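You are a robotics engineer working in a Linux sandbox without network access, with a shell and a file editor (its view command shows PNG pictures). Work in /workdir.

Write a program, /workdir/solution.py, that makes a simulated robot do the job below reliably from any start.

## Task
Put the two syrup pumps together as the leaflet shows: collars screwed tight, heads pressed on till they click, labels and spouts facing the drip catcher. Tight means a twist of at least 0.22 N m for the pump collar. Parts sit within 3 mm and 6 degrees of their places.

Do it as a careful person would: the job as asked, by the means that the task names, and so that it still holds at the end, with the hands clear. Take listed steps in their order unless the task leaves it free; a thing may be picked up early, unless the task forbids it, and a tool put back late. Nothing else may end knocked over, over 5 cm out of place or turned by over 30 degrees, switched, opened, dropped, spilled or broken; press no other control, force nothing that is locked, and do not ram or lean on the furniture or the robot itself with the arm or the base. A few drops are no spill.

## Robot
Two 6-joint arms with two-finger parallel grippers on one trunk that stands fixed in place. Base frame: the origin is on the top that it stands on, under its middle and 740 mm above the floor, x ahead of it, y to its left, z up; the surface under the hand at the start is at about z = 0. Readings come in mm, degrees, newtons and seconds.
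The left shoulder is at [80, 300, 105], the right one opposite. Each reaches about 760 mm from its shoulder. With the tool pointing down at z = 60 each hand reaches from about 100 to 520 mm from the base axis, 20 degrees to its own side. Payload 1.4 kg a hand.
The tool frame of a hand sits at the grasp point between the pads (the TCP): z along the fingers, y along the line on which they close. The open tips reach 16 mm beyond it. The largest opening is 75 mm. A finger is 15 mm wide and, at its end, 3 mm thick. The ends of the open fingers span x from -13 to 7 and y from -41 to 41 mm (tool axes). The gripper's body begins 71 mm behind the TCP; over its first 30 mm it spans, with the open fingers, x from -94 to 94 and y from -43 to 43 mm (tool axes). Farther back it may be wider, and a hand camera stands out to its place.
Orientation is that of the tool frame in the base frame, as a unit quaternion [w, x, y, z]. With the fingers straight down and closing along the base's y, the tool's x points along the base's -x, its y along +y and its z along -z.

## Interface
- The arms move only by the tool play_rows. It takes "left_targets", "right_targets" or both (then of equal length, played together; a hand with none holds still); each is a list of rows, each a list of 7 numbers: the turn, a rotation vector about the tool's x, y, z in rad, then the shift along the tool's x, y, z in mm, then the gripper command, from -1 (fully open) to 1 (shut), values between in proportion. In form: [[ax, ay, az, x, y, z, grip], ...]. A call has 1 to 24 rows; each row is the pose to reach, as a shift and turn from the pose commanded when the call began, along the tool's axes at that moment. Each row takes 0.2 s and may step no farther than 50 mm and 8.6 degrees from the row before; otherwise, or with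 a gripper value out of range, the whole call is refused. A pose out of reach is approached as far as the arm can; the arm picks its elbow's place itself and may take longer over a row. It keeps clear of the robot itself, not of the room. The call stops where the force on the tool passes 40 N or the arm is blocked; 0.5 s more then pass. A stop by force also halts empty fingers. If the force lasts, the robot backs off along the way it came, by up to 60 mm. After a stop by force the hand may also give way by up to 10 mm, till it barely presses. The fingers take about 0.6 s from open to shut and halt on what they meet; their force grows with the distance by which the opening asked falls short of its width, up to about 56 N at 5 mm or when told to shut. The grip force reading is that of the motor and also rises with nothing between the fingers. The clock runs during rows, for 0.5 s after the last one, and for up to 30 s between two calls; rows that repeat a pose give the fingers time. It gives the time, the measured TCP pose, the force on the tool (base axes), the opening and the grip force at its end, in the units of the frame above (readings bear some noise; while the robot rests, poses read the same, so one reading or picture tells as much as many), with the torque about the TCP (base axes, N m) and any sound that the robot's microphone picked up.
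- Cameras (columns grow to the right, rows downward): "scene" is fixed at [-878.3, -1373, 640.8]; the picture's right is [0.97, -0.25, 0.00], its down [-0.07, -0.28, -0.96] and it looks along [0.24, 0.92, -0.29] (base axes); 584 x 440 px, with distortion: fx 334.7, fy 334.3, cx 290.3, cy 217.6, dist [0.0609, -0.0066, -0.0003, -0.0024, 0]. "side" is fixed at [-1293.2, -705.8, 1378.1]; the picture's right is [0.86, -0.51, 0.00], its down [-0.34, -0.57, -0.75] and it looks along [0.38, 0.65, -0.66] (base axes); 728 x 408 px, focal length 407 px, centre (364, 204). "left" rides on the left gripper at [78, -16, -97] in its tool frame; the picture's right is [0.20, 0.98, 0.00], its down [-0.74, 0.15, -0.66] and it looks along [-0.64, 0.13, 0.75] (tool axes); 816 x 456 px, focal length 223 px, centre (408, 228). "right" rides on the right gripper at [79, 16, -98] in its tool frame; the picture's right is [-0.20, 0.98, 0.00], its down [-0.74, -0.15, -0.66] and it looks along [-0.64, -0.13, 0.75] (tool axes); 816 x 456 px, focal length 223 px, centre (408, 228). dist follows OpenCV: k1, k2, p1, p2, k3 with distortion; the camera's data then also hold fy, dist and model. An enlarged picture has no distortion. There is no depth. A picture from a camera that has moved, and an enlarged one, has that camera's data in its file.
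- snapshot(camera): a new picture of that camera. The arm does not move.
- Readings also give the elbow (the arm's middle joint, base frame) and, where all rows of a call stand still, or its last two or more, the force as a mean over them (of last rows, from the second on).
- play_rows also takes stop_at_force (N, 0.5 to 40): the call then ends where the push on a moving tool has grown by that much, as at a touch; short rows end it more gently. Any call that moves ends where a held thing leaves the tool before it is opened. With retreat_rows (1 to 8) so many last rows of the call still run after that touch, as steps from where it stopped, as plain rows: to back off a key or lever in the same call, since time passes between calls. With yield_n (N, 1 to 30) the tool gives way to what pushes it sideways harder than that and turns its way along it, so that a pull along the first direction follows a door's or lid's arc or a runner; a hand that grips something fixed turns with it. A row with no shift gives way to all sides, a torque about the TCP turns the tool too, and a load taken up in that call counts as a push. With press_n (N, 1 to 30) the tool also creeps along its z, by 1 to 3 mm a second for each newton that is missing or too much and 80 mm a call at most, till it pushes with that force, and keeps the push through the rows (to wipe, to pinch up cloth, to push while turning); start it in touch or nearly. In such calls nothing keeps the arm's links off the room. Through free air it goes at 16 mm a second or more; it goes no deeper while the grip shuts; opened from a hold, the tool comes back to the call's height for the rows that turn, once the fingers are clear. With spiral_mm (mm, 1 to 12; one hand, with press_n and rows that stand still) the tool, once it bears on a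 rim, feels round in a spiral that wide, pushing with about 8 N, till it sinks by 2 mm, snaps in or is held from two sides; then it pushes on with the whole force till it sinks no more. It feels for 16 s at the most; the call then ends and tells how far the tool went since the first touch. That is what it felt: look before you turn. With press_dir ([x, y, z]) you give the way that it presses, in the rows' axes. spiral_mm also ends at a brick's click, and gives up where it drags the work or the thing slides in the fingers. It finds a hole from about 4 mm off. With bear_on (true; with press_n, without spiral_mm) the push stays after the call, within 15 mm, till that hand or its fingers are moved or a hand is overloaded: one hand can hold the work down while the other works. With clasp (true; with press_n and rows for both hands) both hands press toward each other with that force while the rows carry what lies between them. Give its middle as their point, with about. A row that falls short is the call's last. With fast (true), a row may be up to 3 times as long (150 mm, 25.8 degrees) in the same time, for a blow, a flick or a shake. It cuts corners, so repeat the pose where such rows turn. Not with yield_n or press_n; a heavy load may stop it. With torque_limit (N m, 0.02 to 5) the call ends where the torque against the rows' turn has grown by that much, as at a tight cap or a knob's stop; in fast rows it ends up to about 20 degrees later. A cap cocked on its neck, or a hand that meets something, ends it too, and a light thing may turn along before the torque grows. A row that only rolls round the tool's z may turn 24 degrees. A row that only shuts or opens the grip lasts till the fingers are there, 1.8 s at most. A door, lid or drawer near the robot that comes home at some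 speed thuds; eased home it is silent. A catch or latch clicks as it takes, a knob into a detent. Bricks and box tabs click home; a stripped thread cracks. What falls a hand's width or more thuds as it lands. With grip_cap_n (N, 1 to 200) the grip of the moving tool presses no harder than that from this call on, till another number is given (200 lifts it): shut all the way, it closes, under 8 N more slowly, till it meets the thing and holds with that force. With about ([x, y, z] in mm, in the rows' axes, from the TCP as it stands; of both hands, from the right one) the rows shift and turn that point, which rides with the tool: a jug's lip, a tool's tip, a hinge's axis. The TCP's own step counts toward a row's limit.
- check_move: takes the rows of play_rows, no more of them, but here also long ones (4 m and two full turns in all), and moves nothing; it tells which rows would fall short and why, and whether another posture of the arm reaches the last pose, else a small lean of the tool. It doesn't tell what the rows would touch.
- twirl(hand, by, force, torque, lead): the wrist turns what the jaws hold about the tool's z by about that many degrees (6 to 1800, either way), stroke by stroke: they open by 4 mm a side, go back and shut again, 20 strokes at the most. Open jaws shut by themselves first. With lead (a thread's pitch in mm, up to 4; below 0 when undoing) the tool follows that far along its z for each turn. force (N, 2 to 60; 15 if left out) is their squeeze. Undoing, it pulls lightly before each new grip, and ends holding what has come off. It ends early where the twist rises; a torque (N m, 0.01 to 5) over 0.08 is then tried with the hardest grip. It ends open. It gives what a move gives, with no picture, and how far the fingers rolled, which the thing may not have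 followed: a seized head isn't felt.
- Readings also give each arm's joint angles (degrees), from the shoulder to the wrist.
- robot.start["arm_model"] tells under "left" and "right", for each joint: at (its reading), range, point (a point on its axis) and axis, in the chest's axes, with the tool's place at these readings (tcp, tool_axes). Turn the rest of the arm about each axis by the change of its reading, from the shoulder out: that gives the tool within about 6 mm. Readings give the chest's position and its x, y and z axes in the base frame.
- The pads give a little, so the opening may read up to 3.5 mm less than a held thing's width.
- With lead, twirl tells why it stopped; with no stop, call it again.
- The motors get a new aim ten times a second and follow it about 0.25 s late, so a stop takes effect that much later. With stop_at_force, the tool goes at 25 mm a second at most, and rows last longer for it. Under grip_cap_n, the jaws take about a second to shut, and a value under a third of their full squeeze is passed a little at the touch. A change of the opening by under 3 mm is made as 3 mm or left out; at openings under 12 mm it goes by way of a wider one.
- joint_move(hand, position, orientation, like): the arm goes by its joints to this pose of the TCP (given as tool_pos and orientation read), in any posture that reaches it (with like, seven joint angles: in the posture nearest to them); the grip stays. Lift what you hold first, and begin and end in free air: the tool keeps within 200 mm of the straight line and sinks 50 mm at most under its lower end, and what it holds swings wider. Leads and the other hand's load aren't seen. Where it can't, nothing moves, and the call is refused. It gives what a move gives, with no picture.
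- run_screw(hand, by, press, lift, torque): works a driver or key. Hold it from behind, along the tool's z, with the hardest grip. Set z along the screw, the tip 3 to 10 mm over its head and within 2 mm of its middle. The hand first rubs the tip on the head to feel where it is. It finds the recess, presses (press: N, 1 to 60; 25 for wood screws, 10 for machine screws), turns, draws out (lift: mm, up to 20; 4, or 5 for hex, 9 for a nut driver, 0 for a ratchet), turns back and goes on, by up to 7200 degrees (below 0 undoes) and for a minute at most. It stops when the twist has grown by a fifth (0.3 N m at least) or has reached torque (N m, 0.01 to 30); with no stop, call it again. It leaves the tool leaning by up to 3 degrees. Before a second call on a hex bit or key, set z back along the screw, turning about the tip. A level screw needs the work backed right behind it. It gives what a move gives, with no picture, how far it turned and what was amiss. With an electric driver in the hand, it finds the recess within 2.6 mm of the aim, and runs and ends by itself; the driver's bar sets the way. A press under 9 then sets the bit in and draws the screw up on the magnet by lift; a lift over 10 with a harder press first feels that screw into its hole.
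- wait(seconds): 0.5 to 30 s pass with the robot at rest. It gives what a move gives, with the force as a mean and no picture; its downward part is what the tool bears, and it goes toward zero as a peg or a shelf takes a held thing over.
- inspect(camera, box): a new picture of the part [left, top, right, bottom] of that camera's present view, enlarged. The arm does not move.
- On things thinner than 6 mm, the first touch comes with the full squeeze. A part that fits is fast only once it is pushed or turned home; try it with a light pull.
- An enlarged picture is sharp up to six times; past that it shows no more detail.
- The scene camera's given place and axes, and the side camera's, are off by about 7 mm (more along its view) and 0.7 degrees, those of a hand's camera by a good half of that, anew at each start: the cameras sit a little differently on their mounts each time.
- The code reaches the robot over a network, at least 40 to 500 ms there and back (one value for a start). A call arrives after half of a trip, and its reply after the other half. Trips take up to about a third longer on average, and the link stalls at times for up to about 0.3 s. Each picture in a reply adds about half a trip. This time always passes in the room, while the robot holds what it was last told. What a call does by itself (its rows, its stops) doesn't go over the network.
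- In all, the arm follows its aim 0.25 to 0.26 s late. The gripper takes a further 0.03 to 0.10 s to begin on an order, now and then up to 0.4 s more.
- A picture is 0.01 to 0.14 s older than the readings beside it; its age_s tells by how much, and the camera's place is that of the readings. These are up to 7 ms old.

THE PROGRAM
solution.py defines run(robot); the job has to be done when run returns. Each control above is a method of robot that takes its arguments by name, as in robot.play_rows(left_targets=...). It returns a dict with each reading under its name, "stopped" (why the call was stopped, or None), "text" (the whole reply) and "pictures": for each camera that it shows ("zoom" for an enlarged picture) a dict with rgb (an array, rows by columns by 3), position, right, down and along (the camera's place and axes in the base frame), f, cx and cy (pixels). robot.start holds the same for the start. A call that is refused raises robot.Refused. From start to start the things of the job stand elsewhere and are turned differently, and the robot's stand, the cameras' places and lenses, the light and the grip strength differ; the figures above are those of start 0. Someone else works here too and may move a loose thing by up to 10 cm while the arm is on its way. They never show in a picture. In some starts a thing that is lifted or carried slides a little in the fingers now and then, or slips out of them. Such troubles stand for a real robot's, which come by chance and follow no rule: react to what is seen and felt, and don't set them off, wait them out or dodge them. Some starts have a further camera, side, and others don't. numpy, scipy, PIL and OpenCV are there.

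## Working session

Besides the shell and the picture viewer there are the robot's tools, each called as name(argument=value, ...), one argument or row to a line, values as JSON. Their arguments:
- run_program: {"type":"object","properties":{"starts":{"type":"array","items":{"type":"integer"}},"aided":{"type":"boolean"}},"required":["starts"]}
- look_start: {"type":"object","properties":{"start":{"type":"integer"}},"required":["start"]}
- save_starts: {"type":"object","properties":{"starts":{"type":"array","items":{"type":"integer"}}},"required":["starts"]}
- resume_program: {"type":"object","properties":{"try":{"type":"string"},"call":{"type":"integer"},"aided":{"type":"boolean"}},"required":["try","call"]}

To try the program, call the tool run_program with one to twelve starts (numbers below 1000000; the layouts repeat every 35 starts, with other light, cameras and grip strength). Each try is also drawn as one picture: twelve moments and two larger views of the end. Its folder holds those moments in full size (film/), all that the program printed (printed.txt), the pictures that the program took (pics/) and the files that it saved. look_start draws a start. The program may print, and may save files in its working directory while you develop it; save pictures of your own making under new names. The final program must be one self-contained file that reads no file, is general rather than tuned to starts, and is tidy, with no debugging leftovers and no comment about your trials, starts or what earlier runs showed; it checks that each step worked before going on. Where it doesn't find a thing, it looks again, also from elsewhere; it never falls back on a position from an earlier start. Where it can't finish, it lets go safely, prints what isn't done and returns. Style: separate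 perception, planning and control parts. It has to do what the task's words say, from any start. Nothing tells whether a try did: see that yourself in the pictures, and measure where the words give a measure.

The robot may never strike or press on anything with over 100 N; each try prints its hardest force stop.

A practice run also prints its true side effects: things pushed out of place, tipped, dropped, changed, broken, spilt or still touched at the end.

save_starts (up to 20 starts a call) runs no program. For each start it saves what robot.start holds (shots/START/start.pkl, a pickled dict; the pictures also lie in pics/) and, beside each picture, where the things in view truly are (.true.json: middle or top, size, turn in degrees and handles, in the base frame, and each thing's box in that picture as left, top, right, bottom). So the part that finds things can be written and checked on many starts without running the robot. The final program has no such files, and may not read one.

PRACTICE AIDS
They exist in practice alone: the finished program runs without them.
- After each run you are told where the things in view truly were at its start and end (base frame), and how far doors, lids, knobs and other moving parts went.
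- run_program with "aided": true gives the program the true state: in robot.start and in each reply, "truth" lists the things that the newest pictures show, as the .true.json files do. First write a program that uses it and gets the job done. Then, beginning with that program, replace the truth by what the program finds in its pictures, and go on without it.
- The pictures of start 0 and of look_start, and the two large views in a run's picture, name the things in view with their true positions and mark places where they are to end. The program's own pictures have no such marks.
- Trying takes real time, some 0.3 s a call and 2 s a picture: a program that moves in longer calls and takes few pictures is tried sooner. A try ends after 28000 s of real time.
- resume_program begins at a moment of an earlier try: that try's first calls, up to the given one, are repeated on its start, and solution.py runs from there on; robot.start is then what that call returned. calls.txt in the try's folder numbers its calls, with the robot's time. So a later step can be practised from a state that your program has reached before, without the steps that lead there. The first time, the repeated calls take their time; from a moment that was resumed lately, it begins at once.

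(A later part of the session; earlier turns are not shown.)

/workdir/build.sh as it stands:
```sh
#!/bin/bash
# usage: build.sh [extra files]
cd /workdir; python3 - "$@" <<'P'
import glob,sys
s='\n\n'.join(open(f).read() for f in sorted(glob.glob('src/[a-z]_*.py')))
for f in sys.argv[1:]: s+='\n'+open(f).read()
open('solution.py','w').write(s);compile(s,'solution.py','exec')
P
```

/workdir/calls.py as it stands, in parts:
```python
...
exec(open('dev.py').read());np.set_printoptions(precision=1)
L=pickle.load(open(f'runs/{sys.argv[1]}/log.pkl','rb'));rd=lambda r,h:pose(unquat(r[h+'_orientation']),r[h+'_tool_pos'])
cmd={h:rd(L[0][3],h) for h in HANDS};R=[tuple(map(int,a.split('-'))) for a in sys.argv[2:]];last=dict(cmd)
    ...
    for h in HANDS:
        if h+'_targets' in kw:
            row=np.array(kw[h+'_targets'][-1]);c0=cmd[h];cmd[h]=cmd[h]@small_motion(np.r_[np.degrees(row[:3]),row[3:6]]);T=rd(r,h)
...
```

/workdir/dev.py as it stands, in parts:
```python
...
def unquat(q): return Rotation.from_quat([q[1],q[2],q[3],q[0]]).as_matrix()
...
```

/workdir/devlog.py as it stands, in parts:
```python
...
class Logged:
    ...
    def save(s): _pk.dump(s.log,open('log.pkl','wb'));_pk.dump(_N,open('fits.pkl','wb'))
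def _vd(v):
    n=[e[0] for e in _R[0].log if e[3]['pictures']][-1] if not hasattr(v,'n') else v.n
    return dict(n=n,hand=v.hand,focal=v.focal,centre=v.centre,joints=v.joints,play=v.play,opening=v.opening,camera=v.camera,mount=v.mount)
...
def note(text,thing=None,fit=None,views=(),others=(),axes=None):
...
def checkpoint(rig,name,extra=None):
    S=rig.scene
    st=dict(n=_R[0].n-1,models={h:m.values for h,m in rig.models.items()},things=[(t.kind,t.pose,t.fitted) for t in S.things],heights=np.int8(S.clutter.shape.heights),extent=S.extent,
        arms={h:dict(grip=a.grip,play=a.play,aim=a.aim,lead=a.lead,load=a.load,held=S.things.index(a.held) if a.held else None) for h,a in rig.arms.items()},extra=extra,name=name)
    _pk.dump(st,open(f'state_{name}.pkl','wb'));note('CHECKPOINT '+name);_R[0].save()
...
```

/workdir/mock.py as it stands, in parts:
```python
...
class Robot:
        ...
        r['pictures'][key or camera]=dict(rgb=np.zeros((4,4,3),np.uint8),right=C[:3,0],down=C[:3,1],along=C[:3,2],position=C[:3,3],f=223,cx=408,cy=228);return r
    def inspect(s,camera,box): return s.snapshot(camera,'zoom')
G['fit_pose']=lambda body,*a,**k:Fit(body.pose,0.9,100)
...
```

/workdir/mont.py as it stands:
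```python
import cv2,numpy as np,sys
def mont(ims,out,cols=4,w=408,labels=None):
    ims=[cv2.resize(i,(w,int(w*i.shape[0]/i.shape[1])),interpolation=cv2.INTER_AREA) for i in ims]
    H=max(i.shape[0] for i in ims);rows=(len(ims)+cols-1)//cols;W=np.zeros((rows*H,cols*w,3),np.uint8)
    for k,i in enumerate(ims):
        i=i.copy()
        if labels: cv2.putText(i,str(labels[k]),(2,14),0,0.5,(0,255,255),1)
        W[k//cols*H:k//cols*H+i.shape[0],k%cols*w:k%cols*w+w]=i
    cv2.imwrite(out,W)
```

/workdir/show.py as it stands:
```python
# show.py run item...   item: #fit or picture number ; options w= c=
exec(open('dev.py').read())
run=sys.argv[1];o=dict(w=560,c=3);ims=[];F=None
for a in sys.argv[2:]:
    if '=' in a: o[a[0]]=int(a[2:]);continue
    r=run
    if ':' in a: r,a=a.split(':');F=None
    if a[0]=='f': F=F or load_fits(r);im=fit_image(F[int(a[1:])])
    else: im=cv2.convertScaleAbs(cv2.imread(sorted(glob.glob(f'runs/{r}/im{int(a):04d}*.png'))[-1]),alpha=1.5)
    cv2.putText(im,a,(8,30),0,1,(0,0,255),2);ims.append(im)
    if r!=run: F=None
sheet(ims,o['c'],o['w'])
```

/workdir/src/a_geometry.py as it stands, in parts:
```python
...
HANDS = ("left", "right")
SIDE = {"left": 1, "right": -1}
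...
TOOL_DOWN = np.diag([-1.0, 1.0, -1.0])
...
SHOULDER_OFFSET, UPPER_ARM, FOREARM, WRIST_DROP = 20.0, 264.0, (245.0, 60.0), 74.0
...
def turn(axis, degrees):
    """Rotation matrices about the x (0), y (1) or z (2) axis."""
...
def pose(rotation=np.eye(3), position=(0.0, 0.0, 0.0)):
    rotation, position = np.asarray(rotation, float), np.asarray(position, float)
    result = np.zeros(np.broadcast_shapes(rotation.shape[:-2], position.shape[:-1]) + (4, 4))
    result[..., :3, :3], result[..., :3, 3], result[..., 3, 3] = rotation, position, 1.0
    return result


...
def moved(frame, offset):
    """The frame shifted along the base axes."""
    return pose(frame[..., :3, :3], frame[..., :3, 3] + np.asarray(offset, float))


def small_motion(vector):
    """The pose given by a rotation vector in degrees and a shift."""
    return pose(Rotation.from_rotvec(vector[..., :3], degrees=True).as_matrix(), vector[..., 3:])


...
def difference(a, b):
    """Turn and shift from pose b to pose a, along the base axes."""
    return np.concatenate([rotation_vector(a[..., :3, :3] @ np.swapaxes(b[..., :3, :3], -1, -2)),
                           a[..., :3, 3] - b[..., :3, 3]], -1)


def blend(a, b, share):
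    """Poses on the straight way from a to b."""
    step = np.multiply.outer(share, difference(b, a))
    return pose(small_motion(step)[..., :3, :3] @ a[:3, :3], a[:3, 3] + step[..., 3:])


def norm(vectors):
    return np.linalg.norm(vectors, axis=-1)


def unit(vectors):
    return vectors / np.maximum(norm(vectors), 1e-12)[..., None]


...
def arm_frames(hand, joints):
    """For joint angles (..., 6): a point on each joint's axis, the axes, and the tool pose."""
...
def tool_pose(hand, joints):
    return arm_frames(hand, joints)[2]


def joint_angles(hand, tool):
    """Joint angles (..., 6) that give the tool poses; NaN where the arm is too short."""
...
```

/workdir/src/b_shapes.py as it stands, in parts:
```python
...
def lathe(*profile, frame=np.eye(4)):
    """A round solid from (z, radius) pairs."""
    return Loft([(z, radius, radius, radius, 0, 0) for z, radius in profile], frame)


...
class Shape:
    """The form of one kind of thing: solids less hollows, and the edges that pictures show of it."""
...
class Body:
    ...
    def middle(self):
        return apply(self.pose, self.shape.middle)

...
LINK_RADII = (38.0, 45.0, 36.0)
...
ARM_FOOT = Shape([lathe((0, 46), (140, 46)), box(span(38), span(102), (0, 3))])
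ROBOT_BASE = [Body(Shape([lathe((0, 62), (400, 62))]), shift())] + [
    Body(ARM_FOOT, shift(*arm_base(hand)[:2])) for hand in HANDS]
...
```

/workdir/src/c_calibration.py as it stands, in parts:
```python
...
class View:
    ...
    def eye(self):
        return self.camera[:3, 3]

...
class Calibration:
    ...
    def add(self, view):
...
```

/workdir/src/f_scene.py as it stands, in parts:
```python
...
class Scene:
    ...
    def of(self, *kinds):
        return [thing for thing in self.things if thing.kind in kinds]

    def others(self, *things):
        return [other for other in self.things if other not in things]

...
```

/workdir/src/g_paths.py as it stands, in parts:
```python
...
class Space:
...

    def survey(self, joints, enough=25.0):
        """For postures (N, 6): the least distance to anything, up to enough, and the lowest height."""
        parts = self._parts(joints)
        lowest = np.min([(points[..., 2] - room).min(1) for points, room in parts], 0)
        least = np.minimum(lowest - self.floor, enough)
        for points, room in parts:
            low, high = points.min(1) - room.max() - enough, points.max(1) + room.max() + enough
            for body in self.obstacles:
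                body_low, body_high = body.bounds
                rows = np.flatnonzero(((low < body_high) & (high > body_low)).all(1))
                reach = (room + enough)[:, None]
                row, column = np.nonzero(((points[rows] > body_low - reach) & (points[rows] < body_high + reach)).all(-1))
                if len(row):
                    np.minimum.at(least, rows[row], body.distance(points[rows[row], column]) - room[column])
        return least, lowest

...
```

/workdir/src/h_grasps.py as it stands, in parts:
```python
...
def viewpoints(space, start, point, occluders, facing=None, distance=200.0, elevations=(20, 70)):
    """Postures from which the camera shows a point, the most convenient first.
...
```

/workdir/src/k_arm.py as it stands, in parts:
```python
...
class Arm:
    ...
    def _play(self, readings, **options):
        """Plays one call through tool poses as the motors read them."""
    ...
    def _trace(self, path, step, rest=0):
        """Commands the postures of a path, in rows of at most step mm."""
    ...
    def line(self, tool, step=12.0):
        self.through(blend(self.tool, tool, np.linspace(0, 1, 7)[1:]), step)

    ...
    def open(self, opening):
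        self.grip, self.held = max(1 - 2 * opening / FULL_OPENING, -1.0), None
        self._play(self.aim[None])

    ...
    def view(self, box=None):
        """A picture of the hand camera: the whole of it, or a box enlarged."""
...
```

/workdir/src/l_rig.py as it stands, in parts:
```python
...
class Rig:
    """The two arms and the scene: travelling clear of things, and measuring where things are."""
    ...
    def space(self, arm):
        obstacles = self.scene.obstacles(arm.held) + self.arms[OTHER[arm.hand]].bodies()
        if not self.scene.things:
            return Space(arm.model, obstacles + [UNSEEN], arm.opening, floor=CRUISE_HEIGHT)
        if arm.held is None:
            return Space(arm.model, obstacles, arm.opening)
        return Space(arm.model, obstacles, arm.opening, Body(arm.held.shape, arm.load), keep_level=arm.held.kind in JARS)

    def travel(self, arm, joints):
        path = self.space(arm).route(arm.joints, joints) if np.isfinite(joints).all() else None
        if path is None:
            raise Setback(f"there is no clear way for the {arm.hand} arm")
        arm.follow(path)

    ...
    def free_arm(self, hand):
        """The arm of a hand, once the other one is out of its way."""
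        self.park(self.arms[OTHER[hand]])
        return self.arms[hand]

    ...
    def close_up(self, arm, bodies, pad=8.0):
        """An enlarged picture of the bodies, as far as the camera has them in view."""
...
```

View /workdir/pics/a.png

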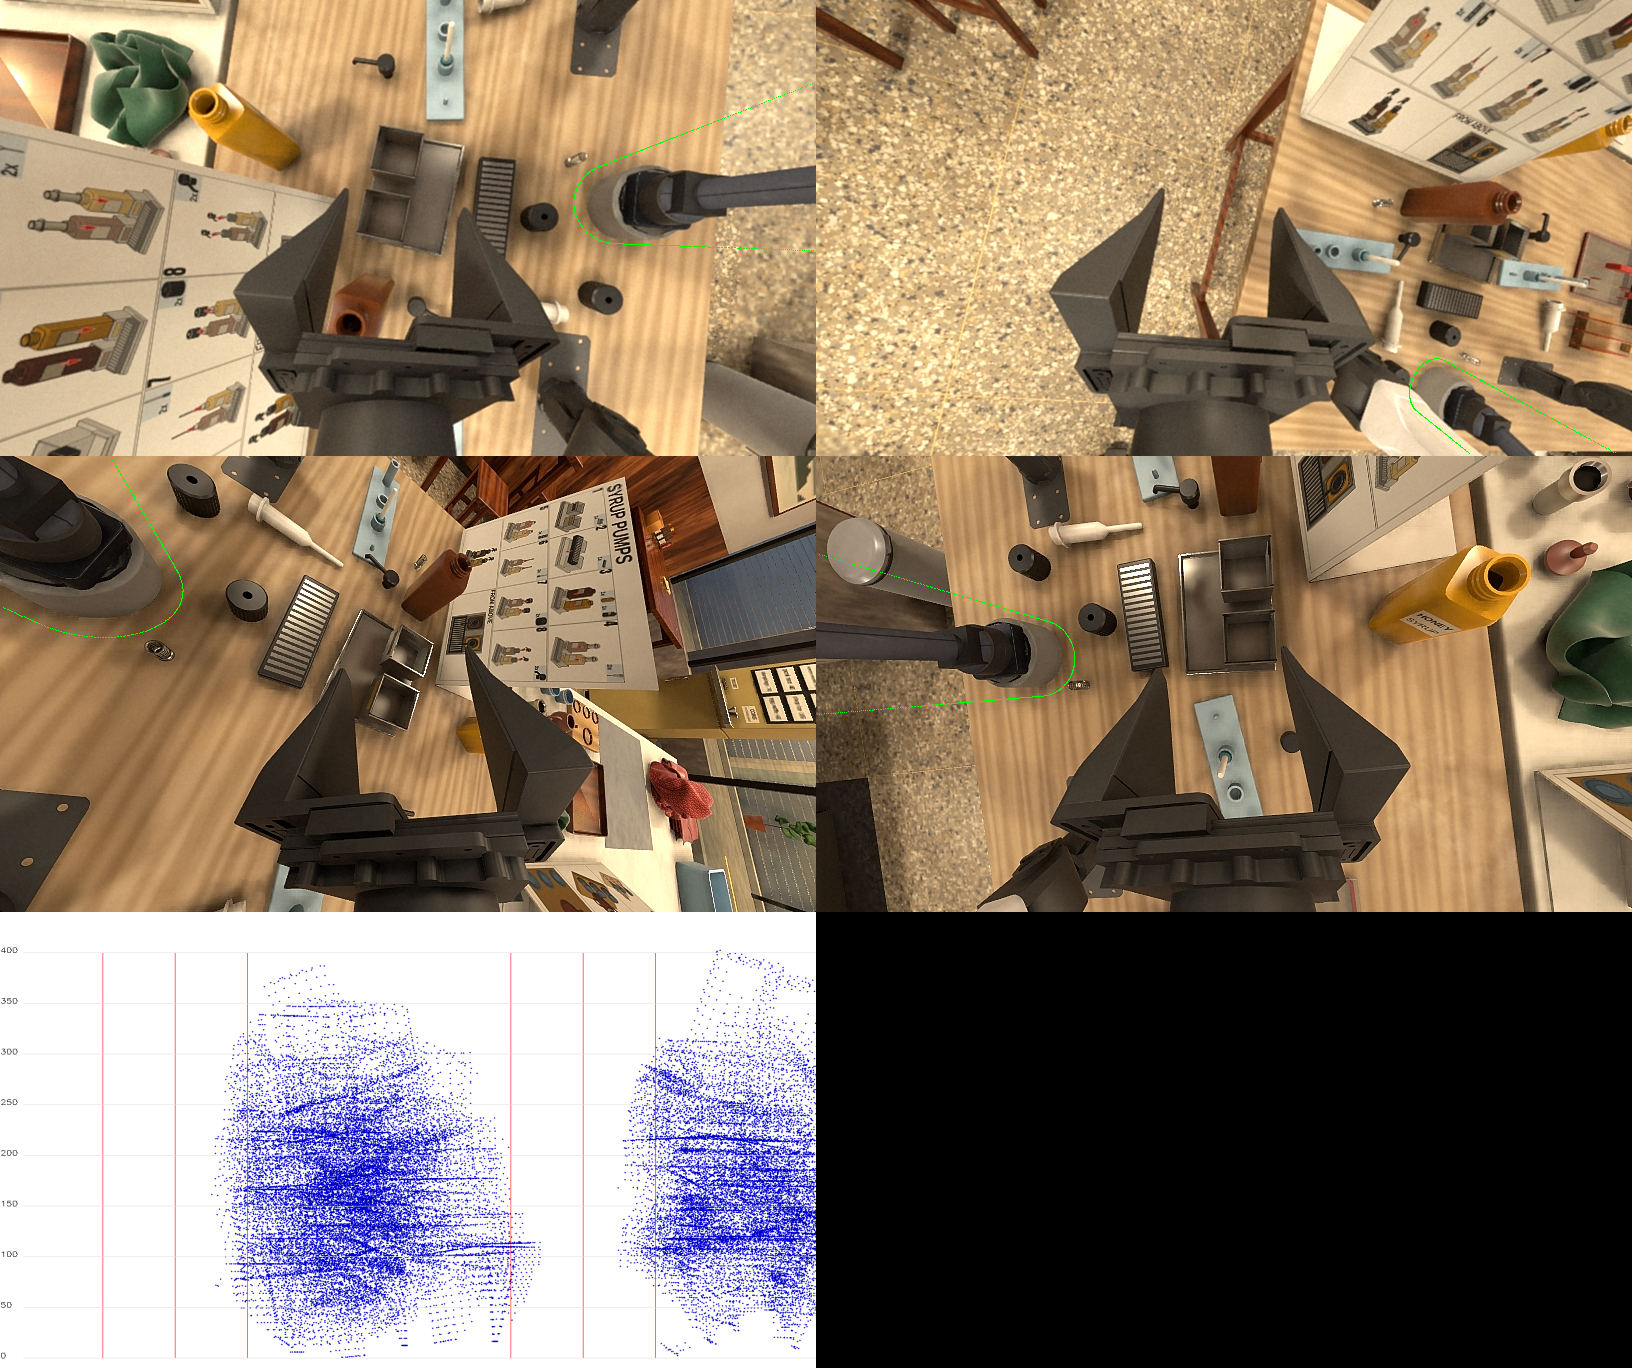

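```bash
cd /workdir && cat > exp5.py <<'E'
def run(robot):
    R=Logged(robot);rig=Rig(R);rng=np.random.default_rng(1)
    try:
        for hand,arm in rig.arms.items(): arm.line(pose(turn(1,-25)@TOOL_DOWN,(340,300*SIDE[hand],235)),30.)
        arm=rig.arms['right'];P=pose(turn(2,20)@turn(1,-45)@TOOL_DOWN,(440,-120,230));arm._trace(joint_angles('right',blend(arm.aim,P,np.linspace(0,1,6))),30,3)
        for k in range(3): R.wait(seconds=0.5)
        for ax in (2,0,1):
            for d in (-4,-4,-4,4,4,4,-1,-1,-1,-1,-1,-1,-1,1,1,1,1,1,1,1):
                arm._play(moved(arm.aim,np.eye(3)[ax]*d)[None])
                if ax==2 or abs(d)==4:
                    for k in range(2): R.wait(seconds=0.5)
        q=joint_angles('right',P)
        for amp in (0.5,1.0):
          for rep in (1,2):
            for k in range(6):
                q1=q+rng.normal(size=6)*.5
                arm._play(tool_pose('right',q1+amp*np.outer(np.repeat([1,-.85,.7,-.55,.4,-.25,.12,0],rep),[.6,.7,.9,1,.9,.9])));R.wait(seconds=0.5)
    except Exception as e:
        note(_tb.format_exc());print(repr(e)[:200])
    finally: R.save()
E
./build.sh devlog.py exp5.py
```

```text
(no output)
```

run_program(
  starts=[0],
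  aided=true,
)

```text
start 0: the program ran to its end; ended at 219 s after 178 calls; force stops 0; side effects: none; picture: runs/012_start0/film.png
truly, at the start (base frame, mm): syrup stand middle [319.0, 16.0, 24.0], turned -95.0 degrees; drip catcher middle [195.0, 30.0, 9.0], turned -90.0 degrees; brown sugar jar middle [358.0, 180.0, 67.0], turned 85.0 degrees; pump barrel middle [145.0, 167.0, 11.0], turned -90.0 degrees; pump spring middle [339.0, 267.0, 15.0], turned 7.0 degrees; honey jar middle [545.0, -31.0, 67.0], turned -38.0 degrees; pump barrel middle [187.0, -313.0, 11.0], turned 109.0 degrees; pump plunger middle [290.0, -187.0, 46.0], turned -83.0 degrees; pump collar middle [30.0, 138.0, 16.0], turned 128.0 degrees; pump head middle [270.0, 194.0, 14.0], turned -111.0 degrees; pump collar middle [127.0, 34.0, 16.0], turned -169.0 degrees; pump head middle [404.0, -179.0, 14.0], turned 84.0 degrees; leaflet middle [532.0, 250.0, 133.0], turned -89.0 degrees; parts drainer middle [294.0, -215.0, 24.0], turned -83.0 degrees; parts drainer middle [235.0, 313.0, 24.0], turned -84.0 degrees; rice box cover middle [363.0, -500.0, 18.0], turned -90.0 degrees
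truly, at the end (base frame, mm): syrup stand middle [319.0, 16.0, 24.0], turned -95.0 degrees; drip catcher middle [195.0, 30.0, 9.0], turned -90.0 degrees; brown sugar jar middle [358.0, 180.0, 67.0], turned 85.0 degrees; pump barrel middle [145.0, 167.0, 11.0], turned -90.0 degrees; pump spring middle [339.0, 267.0, 15.0], turned 7.0 degrees; honey jar middle [545.0, -31.0, 67.0], turned -38.0 degrees; pump barrel middle [187.0, -313.0, 11.0], turned 109.0 degrees; pump plunger middle [290.0, -187.0, 46.0], turned -83.0 degrees; pump collar middle [30.0, 138.0, 16.0], turned 128.0 degrees; pump head middle [270.0, 194.0, 14.0], turned -111.0 degrees; pump collar middle [127.0, 34.0, 16.0], turned -169.0 degrees; pump head middle [404.0, -179.0, 14.0], turned 84.0 degrees; leaflet middle [532.0, 250.0, 133.0], turned -89.0 degrees; parts drainer middle [235.0, 313.0, 24.0], turned -84.0 degrees; parts drainer middle [294.0, -215.0, 24.0], turned -83.0 degrees; teapot lid middle [745.0, 12.0, 16.0], turned -180.0 degrees
```

```bash
cd /workdir && cat > t.py <<'E'
exec(open('dev.py').read());np.set_printoptions(precision=1)
rd=lambda r,h:pose(unquat(r[h+'_orientation']),r[h+'_tool_pos']);h='right'
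L=pickle.load(open(f'runs/012_start0/log.pkl','rb'));cmd=rd(L[0][3],h);s=''
for n,name,kw,r in L[1:]:
    if h+'_targets' in kw:
        row=np.array(kw[h+'_targets'][-1]);c0=cmd;cmd=cmd@small_motion(np.r_[np.degrees(row[:3]),row[3:6]]);s+='\n%d cmd %s'%(len(kw[h+'_targets']),difference(cmd,c0)[3:])
    d=difference(cmd,rd(r,h));s+=' lag %s'%d[3:]
print('\n'.join(l.replace('  ',' ') for l in s.split('\n')[2:]))
E
OMP_NUM_THREADS=1 python3 t.py
```

```text
10 cmd [ 94.8 180.  -3.8] lag [2.6 1.1 0. ] lag [2.6 1.1 0. ] lag [2.6 1.1 0. ] lag [2.6 1.1 0. ]
1 cmd [ 0. 0. -4.] lag [ 1.2 0.1 -2.4] lag [ 1.3 0.6 -1.4] lag [ 1.3 0.6 -1.4]
1 cmd [ 0. 0. -4.] lag [ 0.5 0.5 -0.6] lag [ 0.7 0.2 -0.5] lag [ 0.7 0.2 -0.5]
1 cmd [ 0. 0. -4.] lag [ 0.3 0.3 -1.6] lag [ 0.3 0.2 -1.5] lag [ 0.3 0.2 -1.5]
1 cmd [0. 0. 4.] lag [0.6 0.2 1.2] lag [0.6 0.2 1.2] lag [0.6 0.2 1.2]
1 cmd [0. 0. 4.] lag [0.7 0.7 0.3] lag [0.7 0.2 0.1] lag [0.7 0.2 0.1]
1 cmd [0. 0. 4.] lag [0.5 0. 0.7] lag [0.5 0. 0.7] lag [0.5 0. 0.7]
1 cmd [ 0. 0. -1.] lag [ 0.5 0. -0.3] lag [ 0.5 0. -0.3] lag [ 0.5 0. -0.3]
1 cmd [ 0. 0. -1.] lag [ 0.4 0.2 -1.3] lag [ 0.4 0.3 -1.3] lag [ 0.4 0.3 -1.3]
1 cmd [ 0. 0. -1.] lag [ 0.4 0. -1.9] lag [ 0.4 0. -2. ] lag [ 0.4 0. -2. ]
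1 cmd [ 0. 0. -1.] lag [-0.1 0.5 -2.8] lag [ 0.1 0. -2.9] lag [ 0.1 0. -2.9]
1 cmd [ 0. 0. -1.] lag [ 0.5 0.1 -2.4] lag [ 0.5 0.1 -2.4] lag [ 0.5 0.1 -2.4]
1 cmd [ 0. 0. -1.] lag [-0.1 0.6 -2.8] lag [-0.1 0.6 -2.8] lag [-0.1 0.6 -2.8]
1 cmd [ 0. 0. -1.] lag [-0.2 0.7 -2. ] lag [-0.1 0.6 -2. ] lag [-0.1 0.6 -2. ]
1 cmd [0. 0. 1.] lag [ 0.  0.2 -1. ] lag [ 0.  0.2 -1. ] lag [ 0.  0.2 -1. ]
1 cmd [0. 0. 1.] lag [0.2 0.1 0. ] lag [ 0.1 0.3 -0.1] lag [ 0.1 0.3 -0.1]
1 cmd [0. 0. 1.] lag [ 0.  0. -0.4] lag [ 0.  0. -0.4] lag [ 0.  0. -0.4]
1 cmd [0. 0. 1.] lag [-0.3 1.2 0.3] lag [ 0.2 0.5 -0.3] lag [ 0.2 0.5 -0.3]
1 cmd [0. 0. 1.] lag [-0.2 0. -0.5] lag [-0.2 0.1 -0.5] lag [-0.2 0.1 -0.5]
1 cmd [0. 0. 1.] lag [-0.8 0.5 0.2] lag [-0.6 0.5 0.1] lag [-0.6 0.5 0.1]
1 cmd [0. 0. 1.] lag [-0.6 0.5 1.1] lag [-0.6 0.5 1.1] lag [-0.6 0.5 1.1]
1 cmd [-4. -0. 0.] lag [-3.1 0.3 1.1] lag [-3.1 0.3 1.1] lag [-3.1 0.3 1.1]
1 cmd [-4. -0. 0.] lag [-1.7 -0.7 0. ] lag [-1.6 -0.5 0.4] lag [-1.6 -0.5 0.4]
1 cmd [-4. 0. 0.] lag [-2.5 -0.2 -0.3] lag [-1.9 -0.3 0.4] lag [-1.9 -0.3 0.4]
1 cmd [ 4. -0. 0.] lag [1.4 0.4 0.8] lag [1.5 0.4 0.8] lag [1.5 0.4 0.8]
1 cmd [4. 0. 0.] lag [ 0.9 -0.5 -0.1] lag [ 1. -0.5 -0.1] lag [ 1. -0.5 -0.1]
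1 cmd [4. 0. 0.] lag [ 1.6 -0.9 1.4] lag [ 1.6 -0.8 1.3] lag [ 1.6 -0.8 1.3]
1 cmd [-1. 0. 0.] lag [ 0.4 -0.7 0.1]
1 cmd [-1. 0. 0.] lag [ 0.1 -0.9 0. ]
1 cmd [-1. 0. 0.] lag [-1. -0.7 0.2]
1 cmd [-1. 0. 0.] lag [-1.1 -0.6 0.5]
1 cmd [-1. 0. 0.] lag [-1.4 0.4 0.6]
1 cmd [-1. 0. 0.] lag [-0.8 -0.1 1.1]
1 cmd [-1. 0. 0.] lag [-0.6 0.5 1. ]
1 cmd [1. 0. 0.] lag [0.2 0.7 1.2]
1 cmd [1. 0. 0.] lag [1.1 0.8 1.4]
1 cmd [1. 0. 0.] lag [ 1.  0.5 -0.2]
1 cmd [1. 0. 0.] lag [ 0.7 0.4 -0.3]
1 cmd [1. 0. 0.] lag [ 0.3 0.2 -0.1]
1 cmd [1. 0. 0.] lag [0.9 1. 0.4]
1 cmd [1. 0. 0.] lag [1.6 0.8 1.4]
1 cmd [ 0. -4. 0.] lag [ 0.3 -0.3 1.4] lag [ 0.3 -0.3 1.5] lag [ 0.3 -0.3 1.5]
1 cmd [-0. -4. 0.] lag [-1. -0.6 1.1] lag [-1.1 -0.6 1.2] lag [-1.1 -0.6 1.2]
1 cmd [ 0. -4. -0.] lag [-1.3 -0.1 1.1] lag [-1.3 0.  1.2] lag [-1.3 0.  1.2]
1 cmd [0. 4. 0.] lag [-0.5 1.8 1.4] lag [-0.3 1.4 1.5] lag [-0.3 1.4 1.5]
1 cmd [ 0. 4. -0.] lag [1.2 0.8 1.4] lag [1.2 0.9 1.3] lag [1.2 0.9 1.3]
1 cmd [0. 4. 0.] lag [ 0.4 0.8 -0.1] lag [ 0.4 0.9 -0.2] lag [ 0.4 0.9 -0.2]
1 cmd [ 0. -1. 0.] lag [ 0.3 0.2 -0.2]
1 cmd [ 0. -1. 0.] lag [ 0.1 -0.5 -0.2]
1 cmd [ 0. -1. 0.] lag [-0.1 -0.5 -0.2]
1 cmd [ 0. -1. -0.] lag [-0.3 -1.1 -0.2]
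1 cmd [ 0. -1. 0.] lag [-1. -0.8 -0.5]
1 cmd [ 0. -1. 0.] lag [-1.3 -0.9 -0.6]
1 cmd [ 0. -1. 0.] lag [-1.7 -1.2 -0.5]
1 cmd [0. 1. 0.] lag [-0.4 -0.9 1.2]
1 cmd [0. 1. 0.] lag [-0.4 -0.7 1.4]
1 cmd [0. 1. 0.] lag [-0.2 0.  1.3]
1 cmd [0. 1. 0.] lag [-0.2 1.  1.3]
1 cmd [-0. 1. -0.] lag [-0.2 1.9 1.4]
1 cmd [0. 1. 0.] lag [0.4 1.5 1.5]
1 cmd [0. 1. 0.] lag [0.8 1.5 1.6]
8 cmd [ 2.4 1.4 -2.4] lag [-0.5 0.4 1.1] lag [-0.6 0.7 1.2]
8 cmd [-1.9 -3.1 -1.2] lag [ 0.1 -0.4 1.5] lag [ 0.1 -0.4 1.5]
8 cmd [ 0.1 -1.1 5.1] lag [-0.1 0.3 1.8] lag [-0.2 0.3 1.8]
8 cmd [ 1.4 -1. -0.2] lag [0.8 0.7 0.6] lag [0.8 0.7 0.6]
8 cmd [ 1.2 -5.9 6.4] lag [0.5 0.1 0.7] lag [0.6 0.1 0.7]
8 cmd [-10.1 14.1 -5. ] lag [-0.2 0.7 -0.8] lag [-0.2 0.7 -0.8]
16 cmd [ 5.1 -5.7 2.3] lag [-0.5 -0. -0.1] lag [-0.5 -0. -0.1]
16 cmd [ 1.  0.4 -1.5] lag [-1. -0.2 0.1] lag [-1. -0.2 0.1]
16 cmd [ 2.1 2.7 -6.7] lag [-0.1 -0.3 -0.5] lag [-0.1 -0.3 -0.5]
16 cmd [-5.5 1.7 3.8] lag [0.4 0.5 0.3] lag [0.4 0.5 0.3]
16 cmd [ 7.2 -2.1 3.1] lag [-0.4 -0.7 0.1] lag [-0.4 -0.7 0.1]
16 cmd [-0.6 -1.2 -1.1] lag [0. 0.3 0.8] lag [0. 0.3 0.7]
8 cmd [-2.2 -3.4 -7.2] lag [ 0.4 -0.3 -0.3] lag [ 0.3 -0.2 -0.3]
8 cmd [-2.5 3.8 3.2] lag [ 0.4 0.8 -0.4] lag [ 0.4 0.8 -0.4]
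8 cmd [2.4 2.6 1.1] lag [-1.1 0.5 2.1] lag [-0.9 0.2 2. ]
8 cmd [ 0.1 -2.1 0. ] lag [-1.4 0.8 0.6] lag [-1.4 0.8 0.6]
8 cmd [0.4 0.1 4.4] lag [0. 0.2 0.5] lag [-0.2 0.4 0.6]
8 cmd [ -2.2 -1.7 -11.1] lag [-0.2 -0.8 1.4] lag [-0.2 -0.8 1.4]
16 cmd [-1.2 7.  9.4] lag [-0.3 -0.3 1.1] lag [-0.3 -0.4 1.1]
16 cmd [ 1.9 -4.8 -0.8] lag [-0.6 -0.1 2.2] lag [-0.6 -0.1 2.2]
16 cmd [-0. -0.4 11.3] lag [-0.5 0.5 1. ] lag [-0.5 0.5 0.9]
16 cmd [ 4.7 -3.7 -11.7] lag [-0.3 0.5 2.3] lag [-0.3 0.5 2.3]
16 cmd [-1.6 2. -0.7] lag [0.4 0.3 0.5] lag [0.4 0.3 0.5]
16 cmd [-4.6 -0.7 5.2] lag [-0.3 0.  1.1] lag [-0.3 0.  1.1]
```

```bash
cd /workdir && export OMP_NUM_THREADS=1; for s in 1 5; do cut -c1-130 runs/010_start$s/notes.txt | grep -v '^ ' | sed 's/ t0 / /' | tail -n +14| sed 's/ at \[.*//' ; done; python3 - <<'E'
import pickle
for s in (0,1,5):
    L=pickle.load(open(f'runs/010_start{s}/log.pkl','rb'));last=None
    for n,name,kw,r in L:
        for t in r.get('truth',[]):
            if 'brown' in t['name'] and (t['centre'],t['tilt'])!=last and t['centre'][2]>70 and t['centre'][2]<135: last=(t['centre'],t['tilt']);print(s,n,last,t['yaw'])
E
```

```text
79 t152 lowered catcher [ 0.2  0.2  0.3 -0.4 -0.  -2. ] F [2.2 0.9 3.6]
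81 #7 held catcher s0.64 n221 d[ 0.2  0.6 -0.  -0.1 -0.1  0. ]
86 #8 measure catcher s0.71 n244 d[-9.4 -1.1  1.  -0.7  2.1 -0.1]
86 CHECKPOINT catcher
86 move brown jar right tilt 40 final False
89 #9 measure brown jar s0.64 n169 d[-0.  -0.1  2.  -1.5  0.8 -0.4]
92 #10 measure brown jar s0.67 n157 d[-0.1 -0.1  0.1 -0.6  0.3  0.4]
99 t173 gripped brown jar 55.4 of 56.0 miss 1.4
101 #11 held brown jar s0.64 n119 d[ 0.1  0.1  0.2  0.1  0.9 -0.9]
103 #12 held brown jar s0.62 n119 d[-0.5  0.3 -0.2  0.1  0.5 -0.1]
108 t184 set down gone 5.0
112 #13 measure brown jar s0.59 n168 d[ 0.  -0.  -0.4  0.4  2.1 -0.3]
112 move brown jar right tilt 30 final True
115 #14 measure brown jar s0.54 n172 d[ 0.1  0.1  0.5 -3.4  1.5 -0. ]
120 #15 measure brown jar s0.55 n170 d[-0.1  0.  -0.5 -0.   0.  -0.2]
125 t202 gripped brown jar 55.4 of 56.0 miss 1.2
127 #16 held brown jar s0.63 n151 d[ 0.1 -0.4 -0.3 -1.2  0.3  0.2]
136 #17 held brown jar s0.65 n151 d[-0.1  0.1  0.2  0.   0.6 -0.2]
137 #18 measure stand s0.65 n53 d[ 0.1 -0.  -0.1 -0.3 -0.2 -0.2]
140 #19 held brown jar s0.64 n152 d[-0.  -0.1 -0.1  0.2 -0.1 -0.2]
141 #20 measure stand s0.62 n57 d[ 0.1 -0.   0.1  0.2  0.1  0.2]
146 t220 over brown jar [-0.  -0.2 -0.1  0.6 -0.3 44.5]
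150 t223 lowered brown jar [-0.1 -0.2 -0.1  0.6 -0.7 35.3] F [2.8 2.4 5.4]
152 #21 held brown jar s0.67 n150 d[-0.2  0.4 -0.1  0.4  0.3 -0.4]
157 #22 measure brown jar s0.25 n155 d[-0.1 -0.   1.3  4.1  1.1  1.2]
157 move honey jar right tilt 20 final False
160 #23 measure honey jar s0.53 n174 d[ 0.  -0.5  0.3  1.  -0.1 -1.1]
167 #24 measure honey jar s0.52 n170 d[ 0.  -0.  -0.   0.1 -0.   0.2]
171 t243 gripped honey jar 55.4 of 56.0 miss 0.9
173 #25 held honey jar s0.60 n159 d[ 0.  -0.4 -0.1 -1.7 -0.3  0.6]
173 Traceback (most recent call last):
<run_path>.Setback: there is no clear way for the right arm

72 t177 lowered catcher [ 0.1 -0.4  0.   1.3 -0.4  1. ] F [ 1.6 -0.6  2.1]
74 #7 held catcher s0.67 n209 d[ 0.3  0.2  0.2 -0.1 -0.3  0.1]
79 #8 measure catcher s0.70 n289 d[-6.8  0.8  0.3 -0.2  2.9 -4.8]
79 CHECKPOINT catcher
79 move brown jar left tilt 20 final False
82 #9 measure brown jar s0.51 n183 d[-0.1 -0.5  3.5  2.4 -0.3 -0.4]
84 #10 measure brown jar s0.53 n171 d[ 0.  -0.2  0.   0.4  0.7  0.2]
87 t199 gripped brown jar 55.8 of 56.0 miss 0.4
89 #11 held brown jar s0.60 n158 d[-0.7 -1.   1.1 -2.3  0.6  1.3]
91 #12 held brown jar s0.62 n158 d[ 0.2  0.   0.1 -0.1  0.   0.1]
95 t212 set down gone 3.2
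99 #13 measure brown jar s0.50 n184 d[-0.1 -0.3 -0.7  0.8 -2.  -0.1]
99 move brown jar left tilt 20 final True
102 #14 measure brown jar s0.48 n185 d[-0.4  0.4  1.4 -5.6 -1.4  1.1]
105 #15 measure brown jar s0.55 n176 d[-0.1  0.2 -0.3 -0.  -0.   0.1]
113 t238 gripped brown jar 55.4 of 56.0 miss 0.5
115 #16 held brown jar s0.55 n162 d[-0.3 -0.2  0.2 -0.5  0.2 -0.7]
123 #17 held brown jar s0.61 n161 d[ 0.2  0.3 -0.1  0.5 -0.3 -0.2]
124 #18 measure stand s0.57 n71 d[ 0.1  0.2  0.2 -0.1  0.2  0.3]
128 #19 held brown jar s0.59 n161 d[ 0.2 -0.   0.3 -0.  -0.1  0.1]
129 #20 measure stand s0.57 n75 d[-0.1  0.1  0.  -0.1  0.1  0.4]
132 t263 over brown jar [-0.1  0.  -0.   0.1  0.  42.9]
145 t280 lowered brown jar [-0.1 -0.5  0.2  3.3  0.5 -0.9] F [ 1.1 -0.5  3. ]
147 #21 held brown jar s0.63 n141 d[ 0.  -0.2  0.1 -0.2  0.3 -0.4]
152 #22 measure brown jar s0.56 n157 d[ 0.1 -0.3  0.9  2.4  0.6 -1.7]
152 move honey jar left tilt 40 final True
155 #23 measure honey jar s0.58 n170 d[ 0.1  0.3  2.2  3.   0.2 -0.9]
162 #24 measure honey jar s0.57 n164 d[0.1 0.2 0.2 0.2 0.3 0.4]
169 t313 gripped honey jar 55.4 of 56.0 miss 1.1
171 #25 held honey jar s0.68 n137 d[-0.2 -1.3  0.3 -1.   0.3 -0.1]
177 #26 held honey jar s0.51 n110 d[-0.2  0.7 -0.5 -0.1 -0.2  0.6]
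178 #27 measure stand s0.54 n28 d[ 0.  -0.  -0.2  0.   0.6 -0. ]
181 #28 held honey jar s0.49 n97 d[-0.2  0.3  0.2  0.1  0.2  0.3]
182 #29 measure stand s0.57 n11 d[ 0.   0.   0.2 -0.3  0.8 -0.1]
187 t335 over honey jar [ 0.2  0.3  0.4  0.2  1.7 44.1]
195 t345 lowered honey jar [ 0.   0.1  0.6  1.6  0.8 17.7] F [0.1 1.5 1. ]
197 #30 held honey jar s0.57 n88 d[ 0.2 -1.   0.2 -0.8  0.2 -0.4]
202 #31 measure honey jar s0.64 n121 d[-0.1  0.1 -0.2  0.5 -0.2 -0.1]
202 CHECKPOINT jars
202 move barrel left tilt 55 final True
205 #32 measure barrel s0.80 n210 d[-1.3  0.2  0.2 -0.2 -0.2  0.6]
208 #33 measure barrel s0.83 n204 d[-0.1  0.   0.   0.1  0.1  0.1]
214 t376 gripped barrel 30.9 of 32.4 miss 0.8
216 #34 held barrel s0.80 n199 d[-0.5  0.4  0.8 -0.3 -0.3  0.6]
217 t381 Traceback (most recent call last):
<run_path>.Setback: the left arm was stopped: stopped in row 4 (left hand): the held thing left the tool; the commanded pose is no

0 101 ([357.0, 180.0, 90.0], 0) 85.0
0 103 ([361.0, 167.0, 88.0], 2) 41.0
0 126 ([360.0, 169.0, 90.0], 0) 41.0
0 128 ([355.0, 68.0, 126.0], 2) -94.0
0 129 ([354.0, 66.0, 126.0], 2) -94.0
0 130 ([353.0, 64.0, 123.0], 1) -95.0
0 131 ([352.0, 63.0, 125.0], 1) -95.0
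0 132 ([353.0, 63.0, 127.0], 1) -95.0
0 136 ([354.0, 62.0, 121.0], 1) -95.0
0 137 ([353.0, 64.0, 118.0], 1) -95.0
0 138 ([352.0, 62.0, 119.0], 1) -95.0
0 139 ([352.0, 61.0, 119.0], 1) -95.0
0 141 ([353.0, 62.0, 117.0], 1) -95.0
0 145 ([353.0, 62.0, 116.0], 1) -95.0
0 146 ([353.0, 63.0, 116.0], 1) -95.0
0 150 ([353.0, 62.0, 111.0], 1) -95.0
0 152 ([352.0, 62.0, 111.0], 1) -95.0
0 156 ([351.0, 49.0, 97.0], 11) -95.0
0 204 ([353.0, 59.0, 75.0], 0) -95.0
1 100 ([172.0, 94.0, 89.0], 0) -126.0
1 102 ([245.0, -79.0, 90.0], 1) 111.0
1 104 ([246.0, -79.0, 72.0], 1) 110.0
1 105 ([248.0, -76.0, 72.0], 0) 110.0
1 126 ([247.0, -75.0, 86.0], 1) 110.0
1 128 ([442.0, -136.0, 131.0], 1) 9.0
1 129 ([443.0, -137.0, 130.0], 1) 9.0
1 130 ([444.0, -136.0, 128.0], 1) 9.0
1 131 ([448.0, -136.0, 131.0], 1) 8.0
1 132 ([448.0, -137.0, 129.0], 0) 8.0
1 133 ([446.0, -137.0, 130.0], 1) 8.0
1 138 ([447.0, -136.0, 119.0], 1) 8.0
1 142 ([447.0, -136.0, 117.0], 0) 8.0
1 143 ([446.0, -136.0, 117.0], 0) 9.0
1 144 ([447.0, -137.0, 119.0], 0) 8.0
1 146 ([447.0, -137.0, 120.0], 0) 8.0
1 147 ([448.0, -137.0, 120.0], 0) 8.0
1 148 ([447.0, -137.0, 115.0], 0) 8.0
1 149 ([447.0, -137.0, 111.0], 0) 8.0
1 154 ([461.0, -134.0, 97.0], 12) 9.0
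5 88 ([152.0, 404.0, 88.0], 0) -76.0
5 90 ([199.0, 76.0, 91.0], 1) -114.0
5 92 ([198.0, 76.0, 73.0], 1) -114.0
5 114 ([199.0, 74.0, 89.0], 0) -114.0
5 116 ([319.0, 252.0, 129.0], 1) 1.0
5 117 ([320.0, 253.0, 129.0], 1) 2.0
5 118 ([320.0, 254.0, 129.0], 1) 2.0
5 120 ([321.0, 254.0, 129.0], 1) 2.0
5 125 ([321.0, 252.0, 122.0], 1) 2.0
5 126 ([320.0, 253.0, 119.0], 0) 2.0
5 130 ([320.0, 253.0, 117.0], 1) 3.0
5 131 ([321.0, 253.0, 118.0], 1) 3.0
5 132 ([320.0, 253.0, 118.0], 1) 3.0
5 133 ([321.0, 254.0, 117.0], 1) 3.0
5 134 ([321.0, 254.0, 112.0], 1) 3.0
5 135 ([322.0, 254.0, 108.0], 1) 3.0
5 136 ([323.0, 254.0, 104.0], 1) 3.0
5 137 ([323.0, 254.0, 100.0], 1) 3.0
5 138 ([323.0, 254.0, 96.0], 1) 3.0
5 139 ([323.0, 254.0, 92.0], 1) 3.0
5 140 ([323.0, 254.0, 89.0], 1) 3.0
5 141 ([323.0, 254.0, 85.0], 0) 3.0
5 142 ([323.0, 254.0, 81.0], 0) 3.0
5 143 ([323.0, 254.0, 77.0], 0) 3.0
5 144 ([323.0, 254.0, 75.0], 0) 3.0
```

```bash
cd /workdir && export OMP_NUM_THREADS=1; cat dims.py; python3 show.py 010_start0 f23 f24 f28 f29 w=816 c=2
```

```text
exec(open('dev.py').read())
def grads(v):
    if 'g' not in v.cache:
        im=cv2.GaussianBlur(v.rgb.astype('f4'),(0,0),0.8);n=im.mean(-1,keepdims=True)+50
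        v.cache['g']=(cv2.Sobel(im,-1,1,0)/8/n,cv2.Sobel(im,-1,0,1)/8/n)
    return v.cache['g']
def hough(inst,curve,ar,zr,st=0.2):
    A,Z=np.meshgrid(np.arange(*ar,st),np.arange(zr[1],zr[0],-st));H=np.zeros(A.shape);
    for T,vs in inst:
        for v in vs:
            gx,gy=grads(v)
            for P,W in curve(A,Z):
                P=apply(T,P);uv,d=v.project(P);t=unit(v.project(P+W@T[:3,:3].T)[0]-uv);uv=uv.astype('f4')
                g=norm(cv2.remap(gx,uv,None,cv2.INTER_LINEAR)*t[...,1:]-cv2.remap(gy,uv,None,cv2.INTER_LINEAR)*t[...,:1])
                H+=g/(g+0.08)
    H=(H-H.min())/(H.max()-H.min());s=2
    im=cv2.cvtColor(cv2.resize((H**1.5*255).astype('u1'),None,fx=s,fy=s),cv2.COLOR_GRAY2BGR)
    for a in range(int(np.ceil(ar[0]/5))*5,int(ar[1]),5):
        for z in range(int(np.ceil(zr[0]/5))*5,int(zr[1]),5):
            p=(int((a-ar[0])/st*s)+1,int((zr[1]-z)/st*s)+1);cv2.circle(im,p,1,(0,0,255),-1)
            if a%10==0 and z%10==0: cv2.putText(im,f'{a},{z}',p,0,0.35,(0,255,0),1)
    pk=(H==ndimage.maximum_filter(H,7))&(H>0.45);o=np.argsort(-H[pk])[:12]
    print('  '.join(f'({a:.1f},{z:.1f}){h:.2f}' for a,z,h in zip(A[pk][o],Z[pk][o],H[pk][o])))
    return im
def ring(A,Z):
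    for t in np.radians(np.arange(0,360,15)): yield np.stack([A*np.cos(t),A*np.sin(t),Z],-1),np.array([-np.sin(t),np.cos(t),0])
def square(A,Z):
    for k in range(4):
        R=turn(2,90*k)
        for t in(-14,-7,0,7,14): yield np.stack([A,0*A+t,Z],-1)@R.T,R[:,1]
def linesy(ys,sym=True):
    def f(A,Z):
        for s in((1,-1) if sym else (1,)):
            for y in ys: yield np.stack([A*s,0*A+y,Z],-1),np.array([0,1.,0])
    return f
def linesx(xs):
    def f(A,Z):
        for x in xs: yield np.stack([0*A+x,A,Z],-1),np.array([1.,0,0])
    return f
def instances(kind):
    out=[]
    for run,L in FITS.items():
        for k,T,ns in L:
            if kind in k:
                b=Body(SHAPES[k],T);vs=[v for v in best_views(VV[run],b.middle,9,min(b.shape.radius,40)) if len(visible_edges(v,b,[],100)[0])>40]
                if len(vs)>1: out.append((T,vs))
    return out
def paste(ims,out,W=1800):
    x=y=h=0;C=np.zeros((2000,W,3),'u1')
    for i in ims:
        if x+i.shape[1]>W: x=0;y+=h+4;h=0
        C[y:y+i.shape[0],x:x+i.shape[1]]=i;x+=i.shape[1]+4;h=max(h,i.shape[0])
    cv2.imwrite(out,C[:y+h])
FITS=pickle.load(open('pics/fits.pkl','rb'));VV={r:cal_views(r) for r in FITS}
```

View /workdir/pics/a.png

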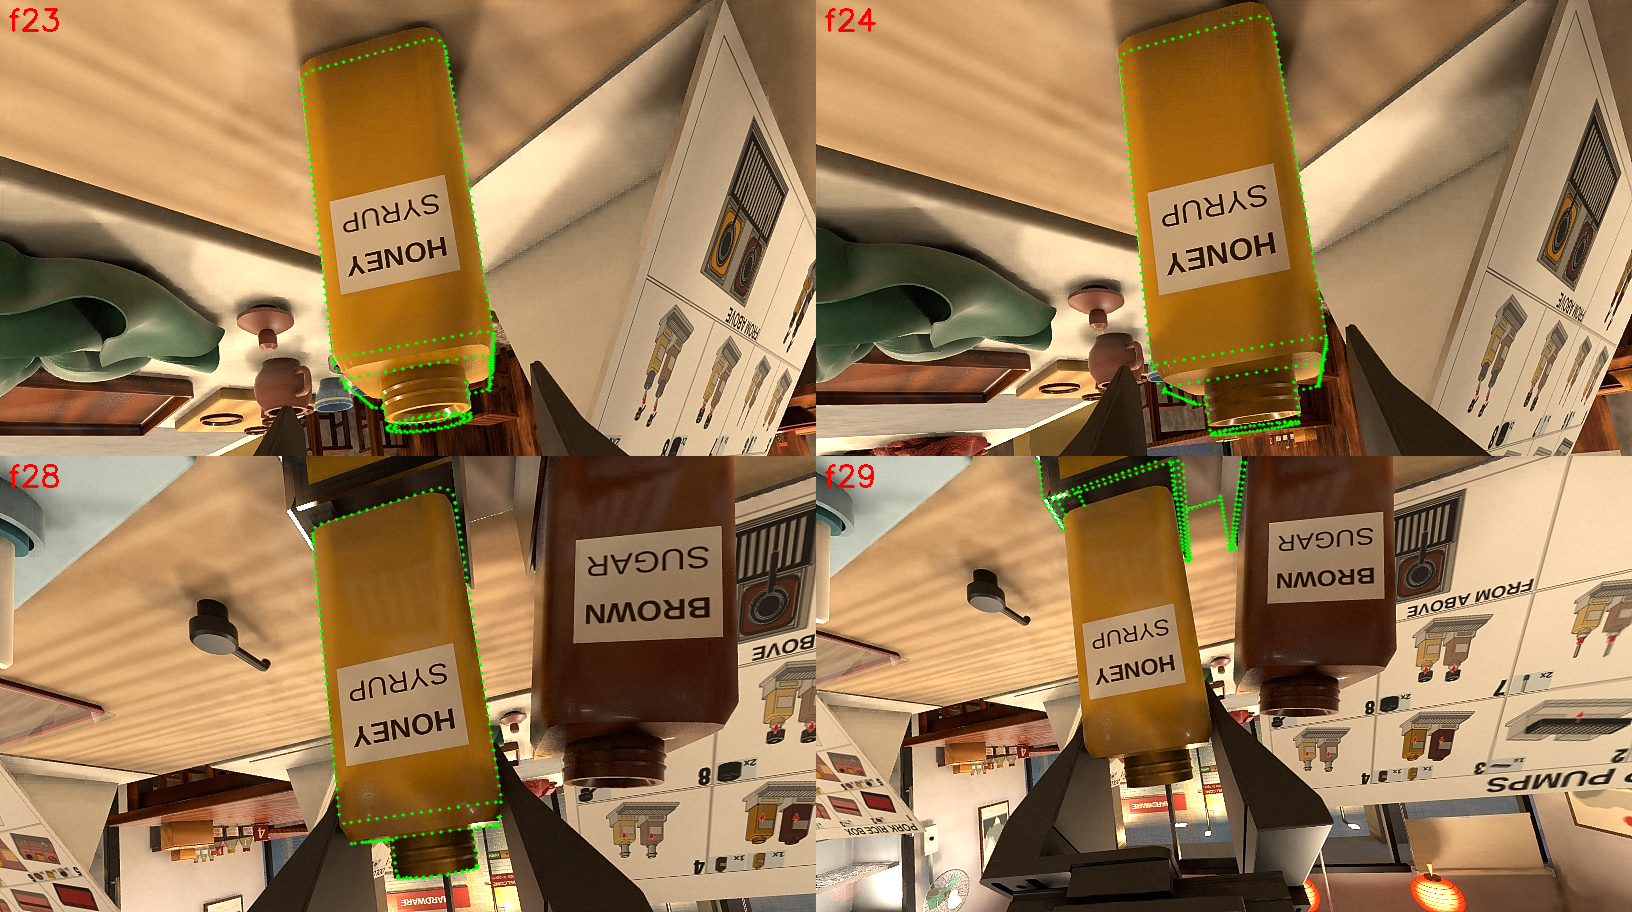

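```bash
cd /workdir && python3 - <<'E'
p='src/b_shapes.py';s=open(p).read()
s=s.replace("Shape([lathe((0, 62), (400, 62))])","Shape([lathe((0, 54), (105, 54), (115, 46), (400, 46))])")
open(p,'w').write(s)
p='src/g_paths.py';s=open(p).read()
s=s.replace('''        least = np.minimum(lowest - self.floor, enough)
''','''        least = np.minimum(np.minimum(lowest - self.floor, enough), self._own_clearance(joints, parts[0][0]))
''')
s=s.replace('''    def survey(self, joints, enough=25.0):''','''    def _own_clearance(self, joints, points):
        """How far the hand and its load keep from their own upper arm."""
        shoulder, elbow = np.moveaxis(arm_frames(self.model.hand, joints)[0][:, 1:3, None], 1, 0)
        offsets, way = points[:, ::3] - shoulder, unit(elbow - shoulder)
        along = np.clip((offsets * way).sum(-1, keepdims=True), 0, UPPER_ARM)
        return norm(offsets - along * way).min(1) - LINK_RADII[0] - 12

    def survey(self, joints, enough=25.0):''')
open(p,'w').write(s)
E
cat > exp5.py <<'E'
def run(robot):
    R=Logged(robot);rig=Rig(R);S=rig.scene;out=[]
    try:
        rig.survey();checkpoint(rig,'survey')
        for hand in HANDS:
            arm=rig.free_arm(hand)
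            for t in S.things:
                if t.kind in('leaflet','drainer') or (t.middle[1]-S.of('stand')[0].middle[1]*0.3)*SIDE[hand]<0: continue
                for k,az in enumerate(range(0,360,60)):
                    d=130+1.2*t.shape.radius
                    c=viewpoints(rig.space(arm),arm.joints,t.middle,S.others(t),turn(2,az)[:,0],d,(8,30) if k%2 else (25,65))
                    if not c: continue
                    try: rig.travel(arm,c[0][1])
                    except Setback as e: note(str(e));continue
                    R.wait(seconds=0.5);w=rig.view(arm);rig.calibration.add(w);z=rig.close_up(arm,[t],4);out.append((S.things.index(t),_vd(w),_vd(z)))
    except Exception as e:
        note(_tb.format_exc());print(repr(e)[:200])
    finally: R.save();_pk.dump((out,[_vd(v) for v in rig.calibration.views]),open('orbit.pkl','wb'))
E
sed -i 's/; rig.calibration.add(w)//; s/rig.calibration.add(w);//' exp5.py; ./build.sh devlog.py exp5.py; OMP_NUM_THREADS=1 python3 mock.py 008_start0; tail -3 /tmp/mock/008_start0/notes.txt
```

```text
AttributeError("'Robot' object has no attribute 'wait'")
008_start0 sim 116 s, 25 calls, cpu 1 s
      ~~~~~~~^^^^^^^^^^^
AttributeError: 'Robot' object has no attribute 'wait'
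```

```bash
cd /workdir && sed -i "s/^    def inspect(s,camera,box)/    def wait(s,seconds): s.t+=seconds;return s.reply()\n    def inspect(s,camera,box)/" mock.py;  OMP_NUM_THREADS=1 python3 mock.py 008_start0; tail -3 /tmp/mock/008_start0/notes.txt
```

```text
008_start0 sim 739 s, 110 calls, cpu 23 s
40 t111 CHECKPOINT survey
```

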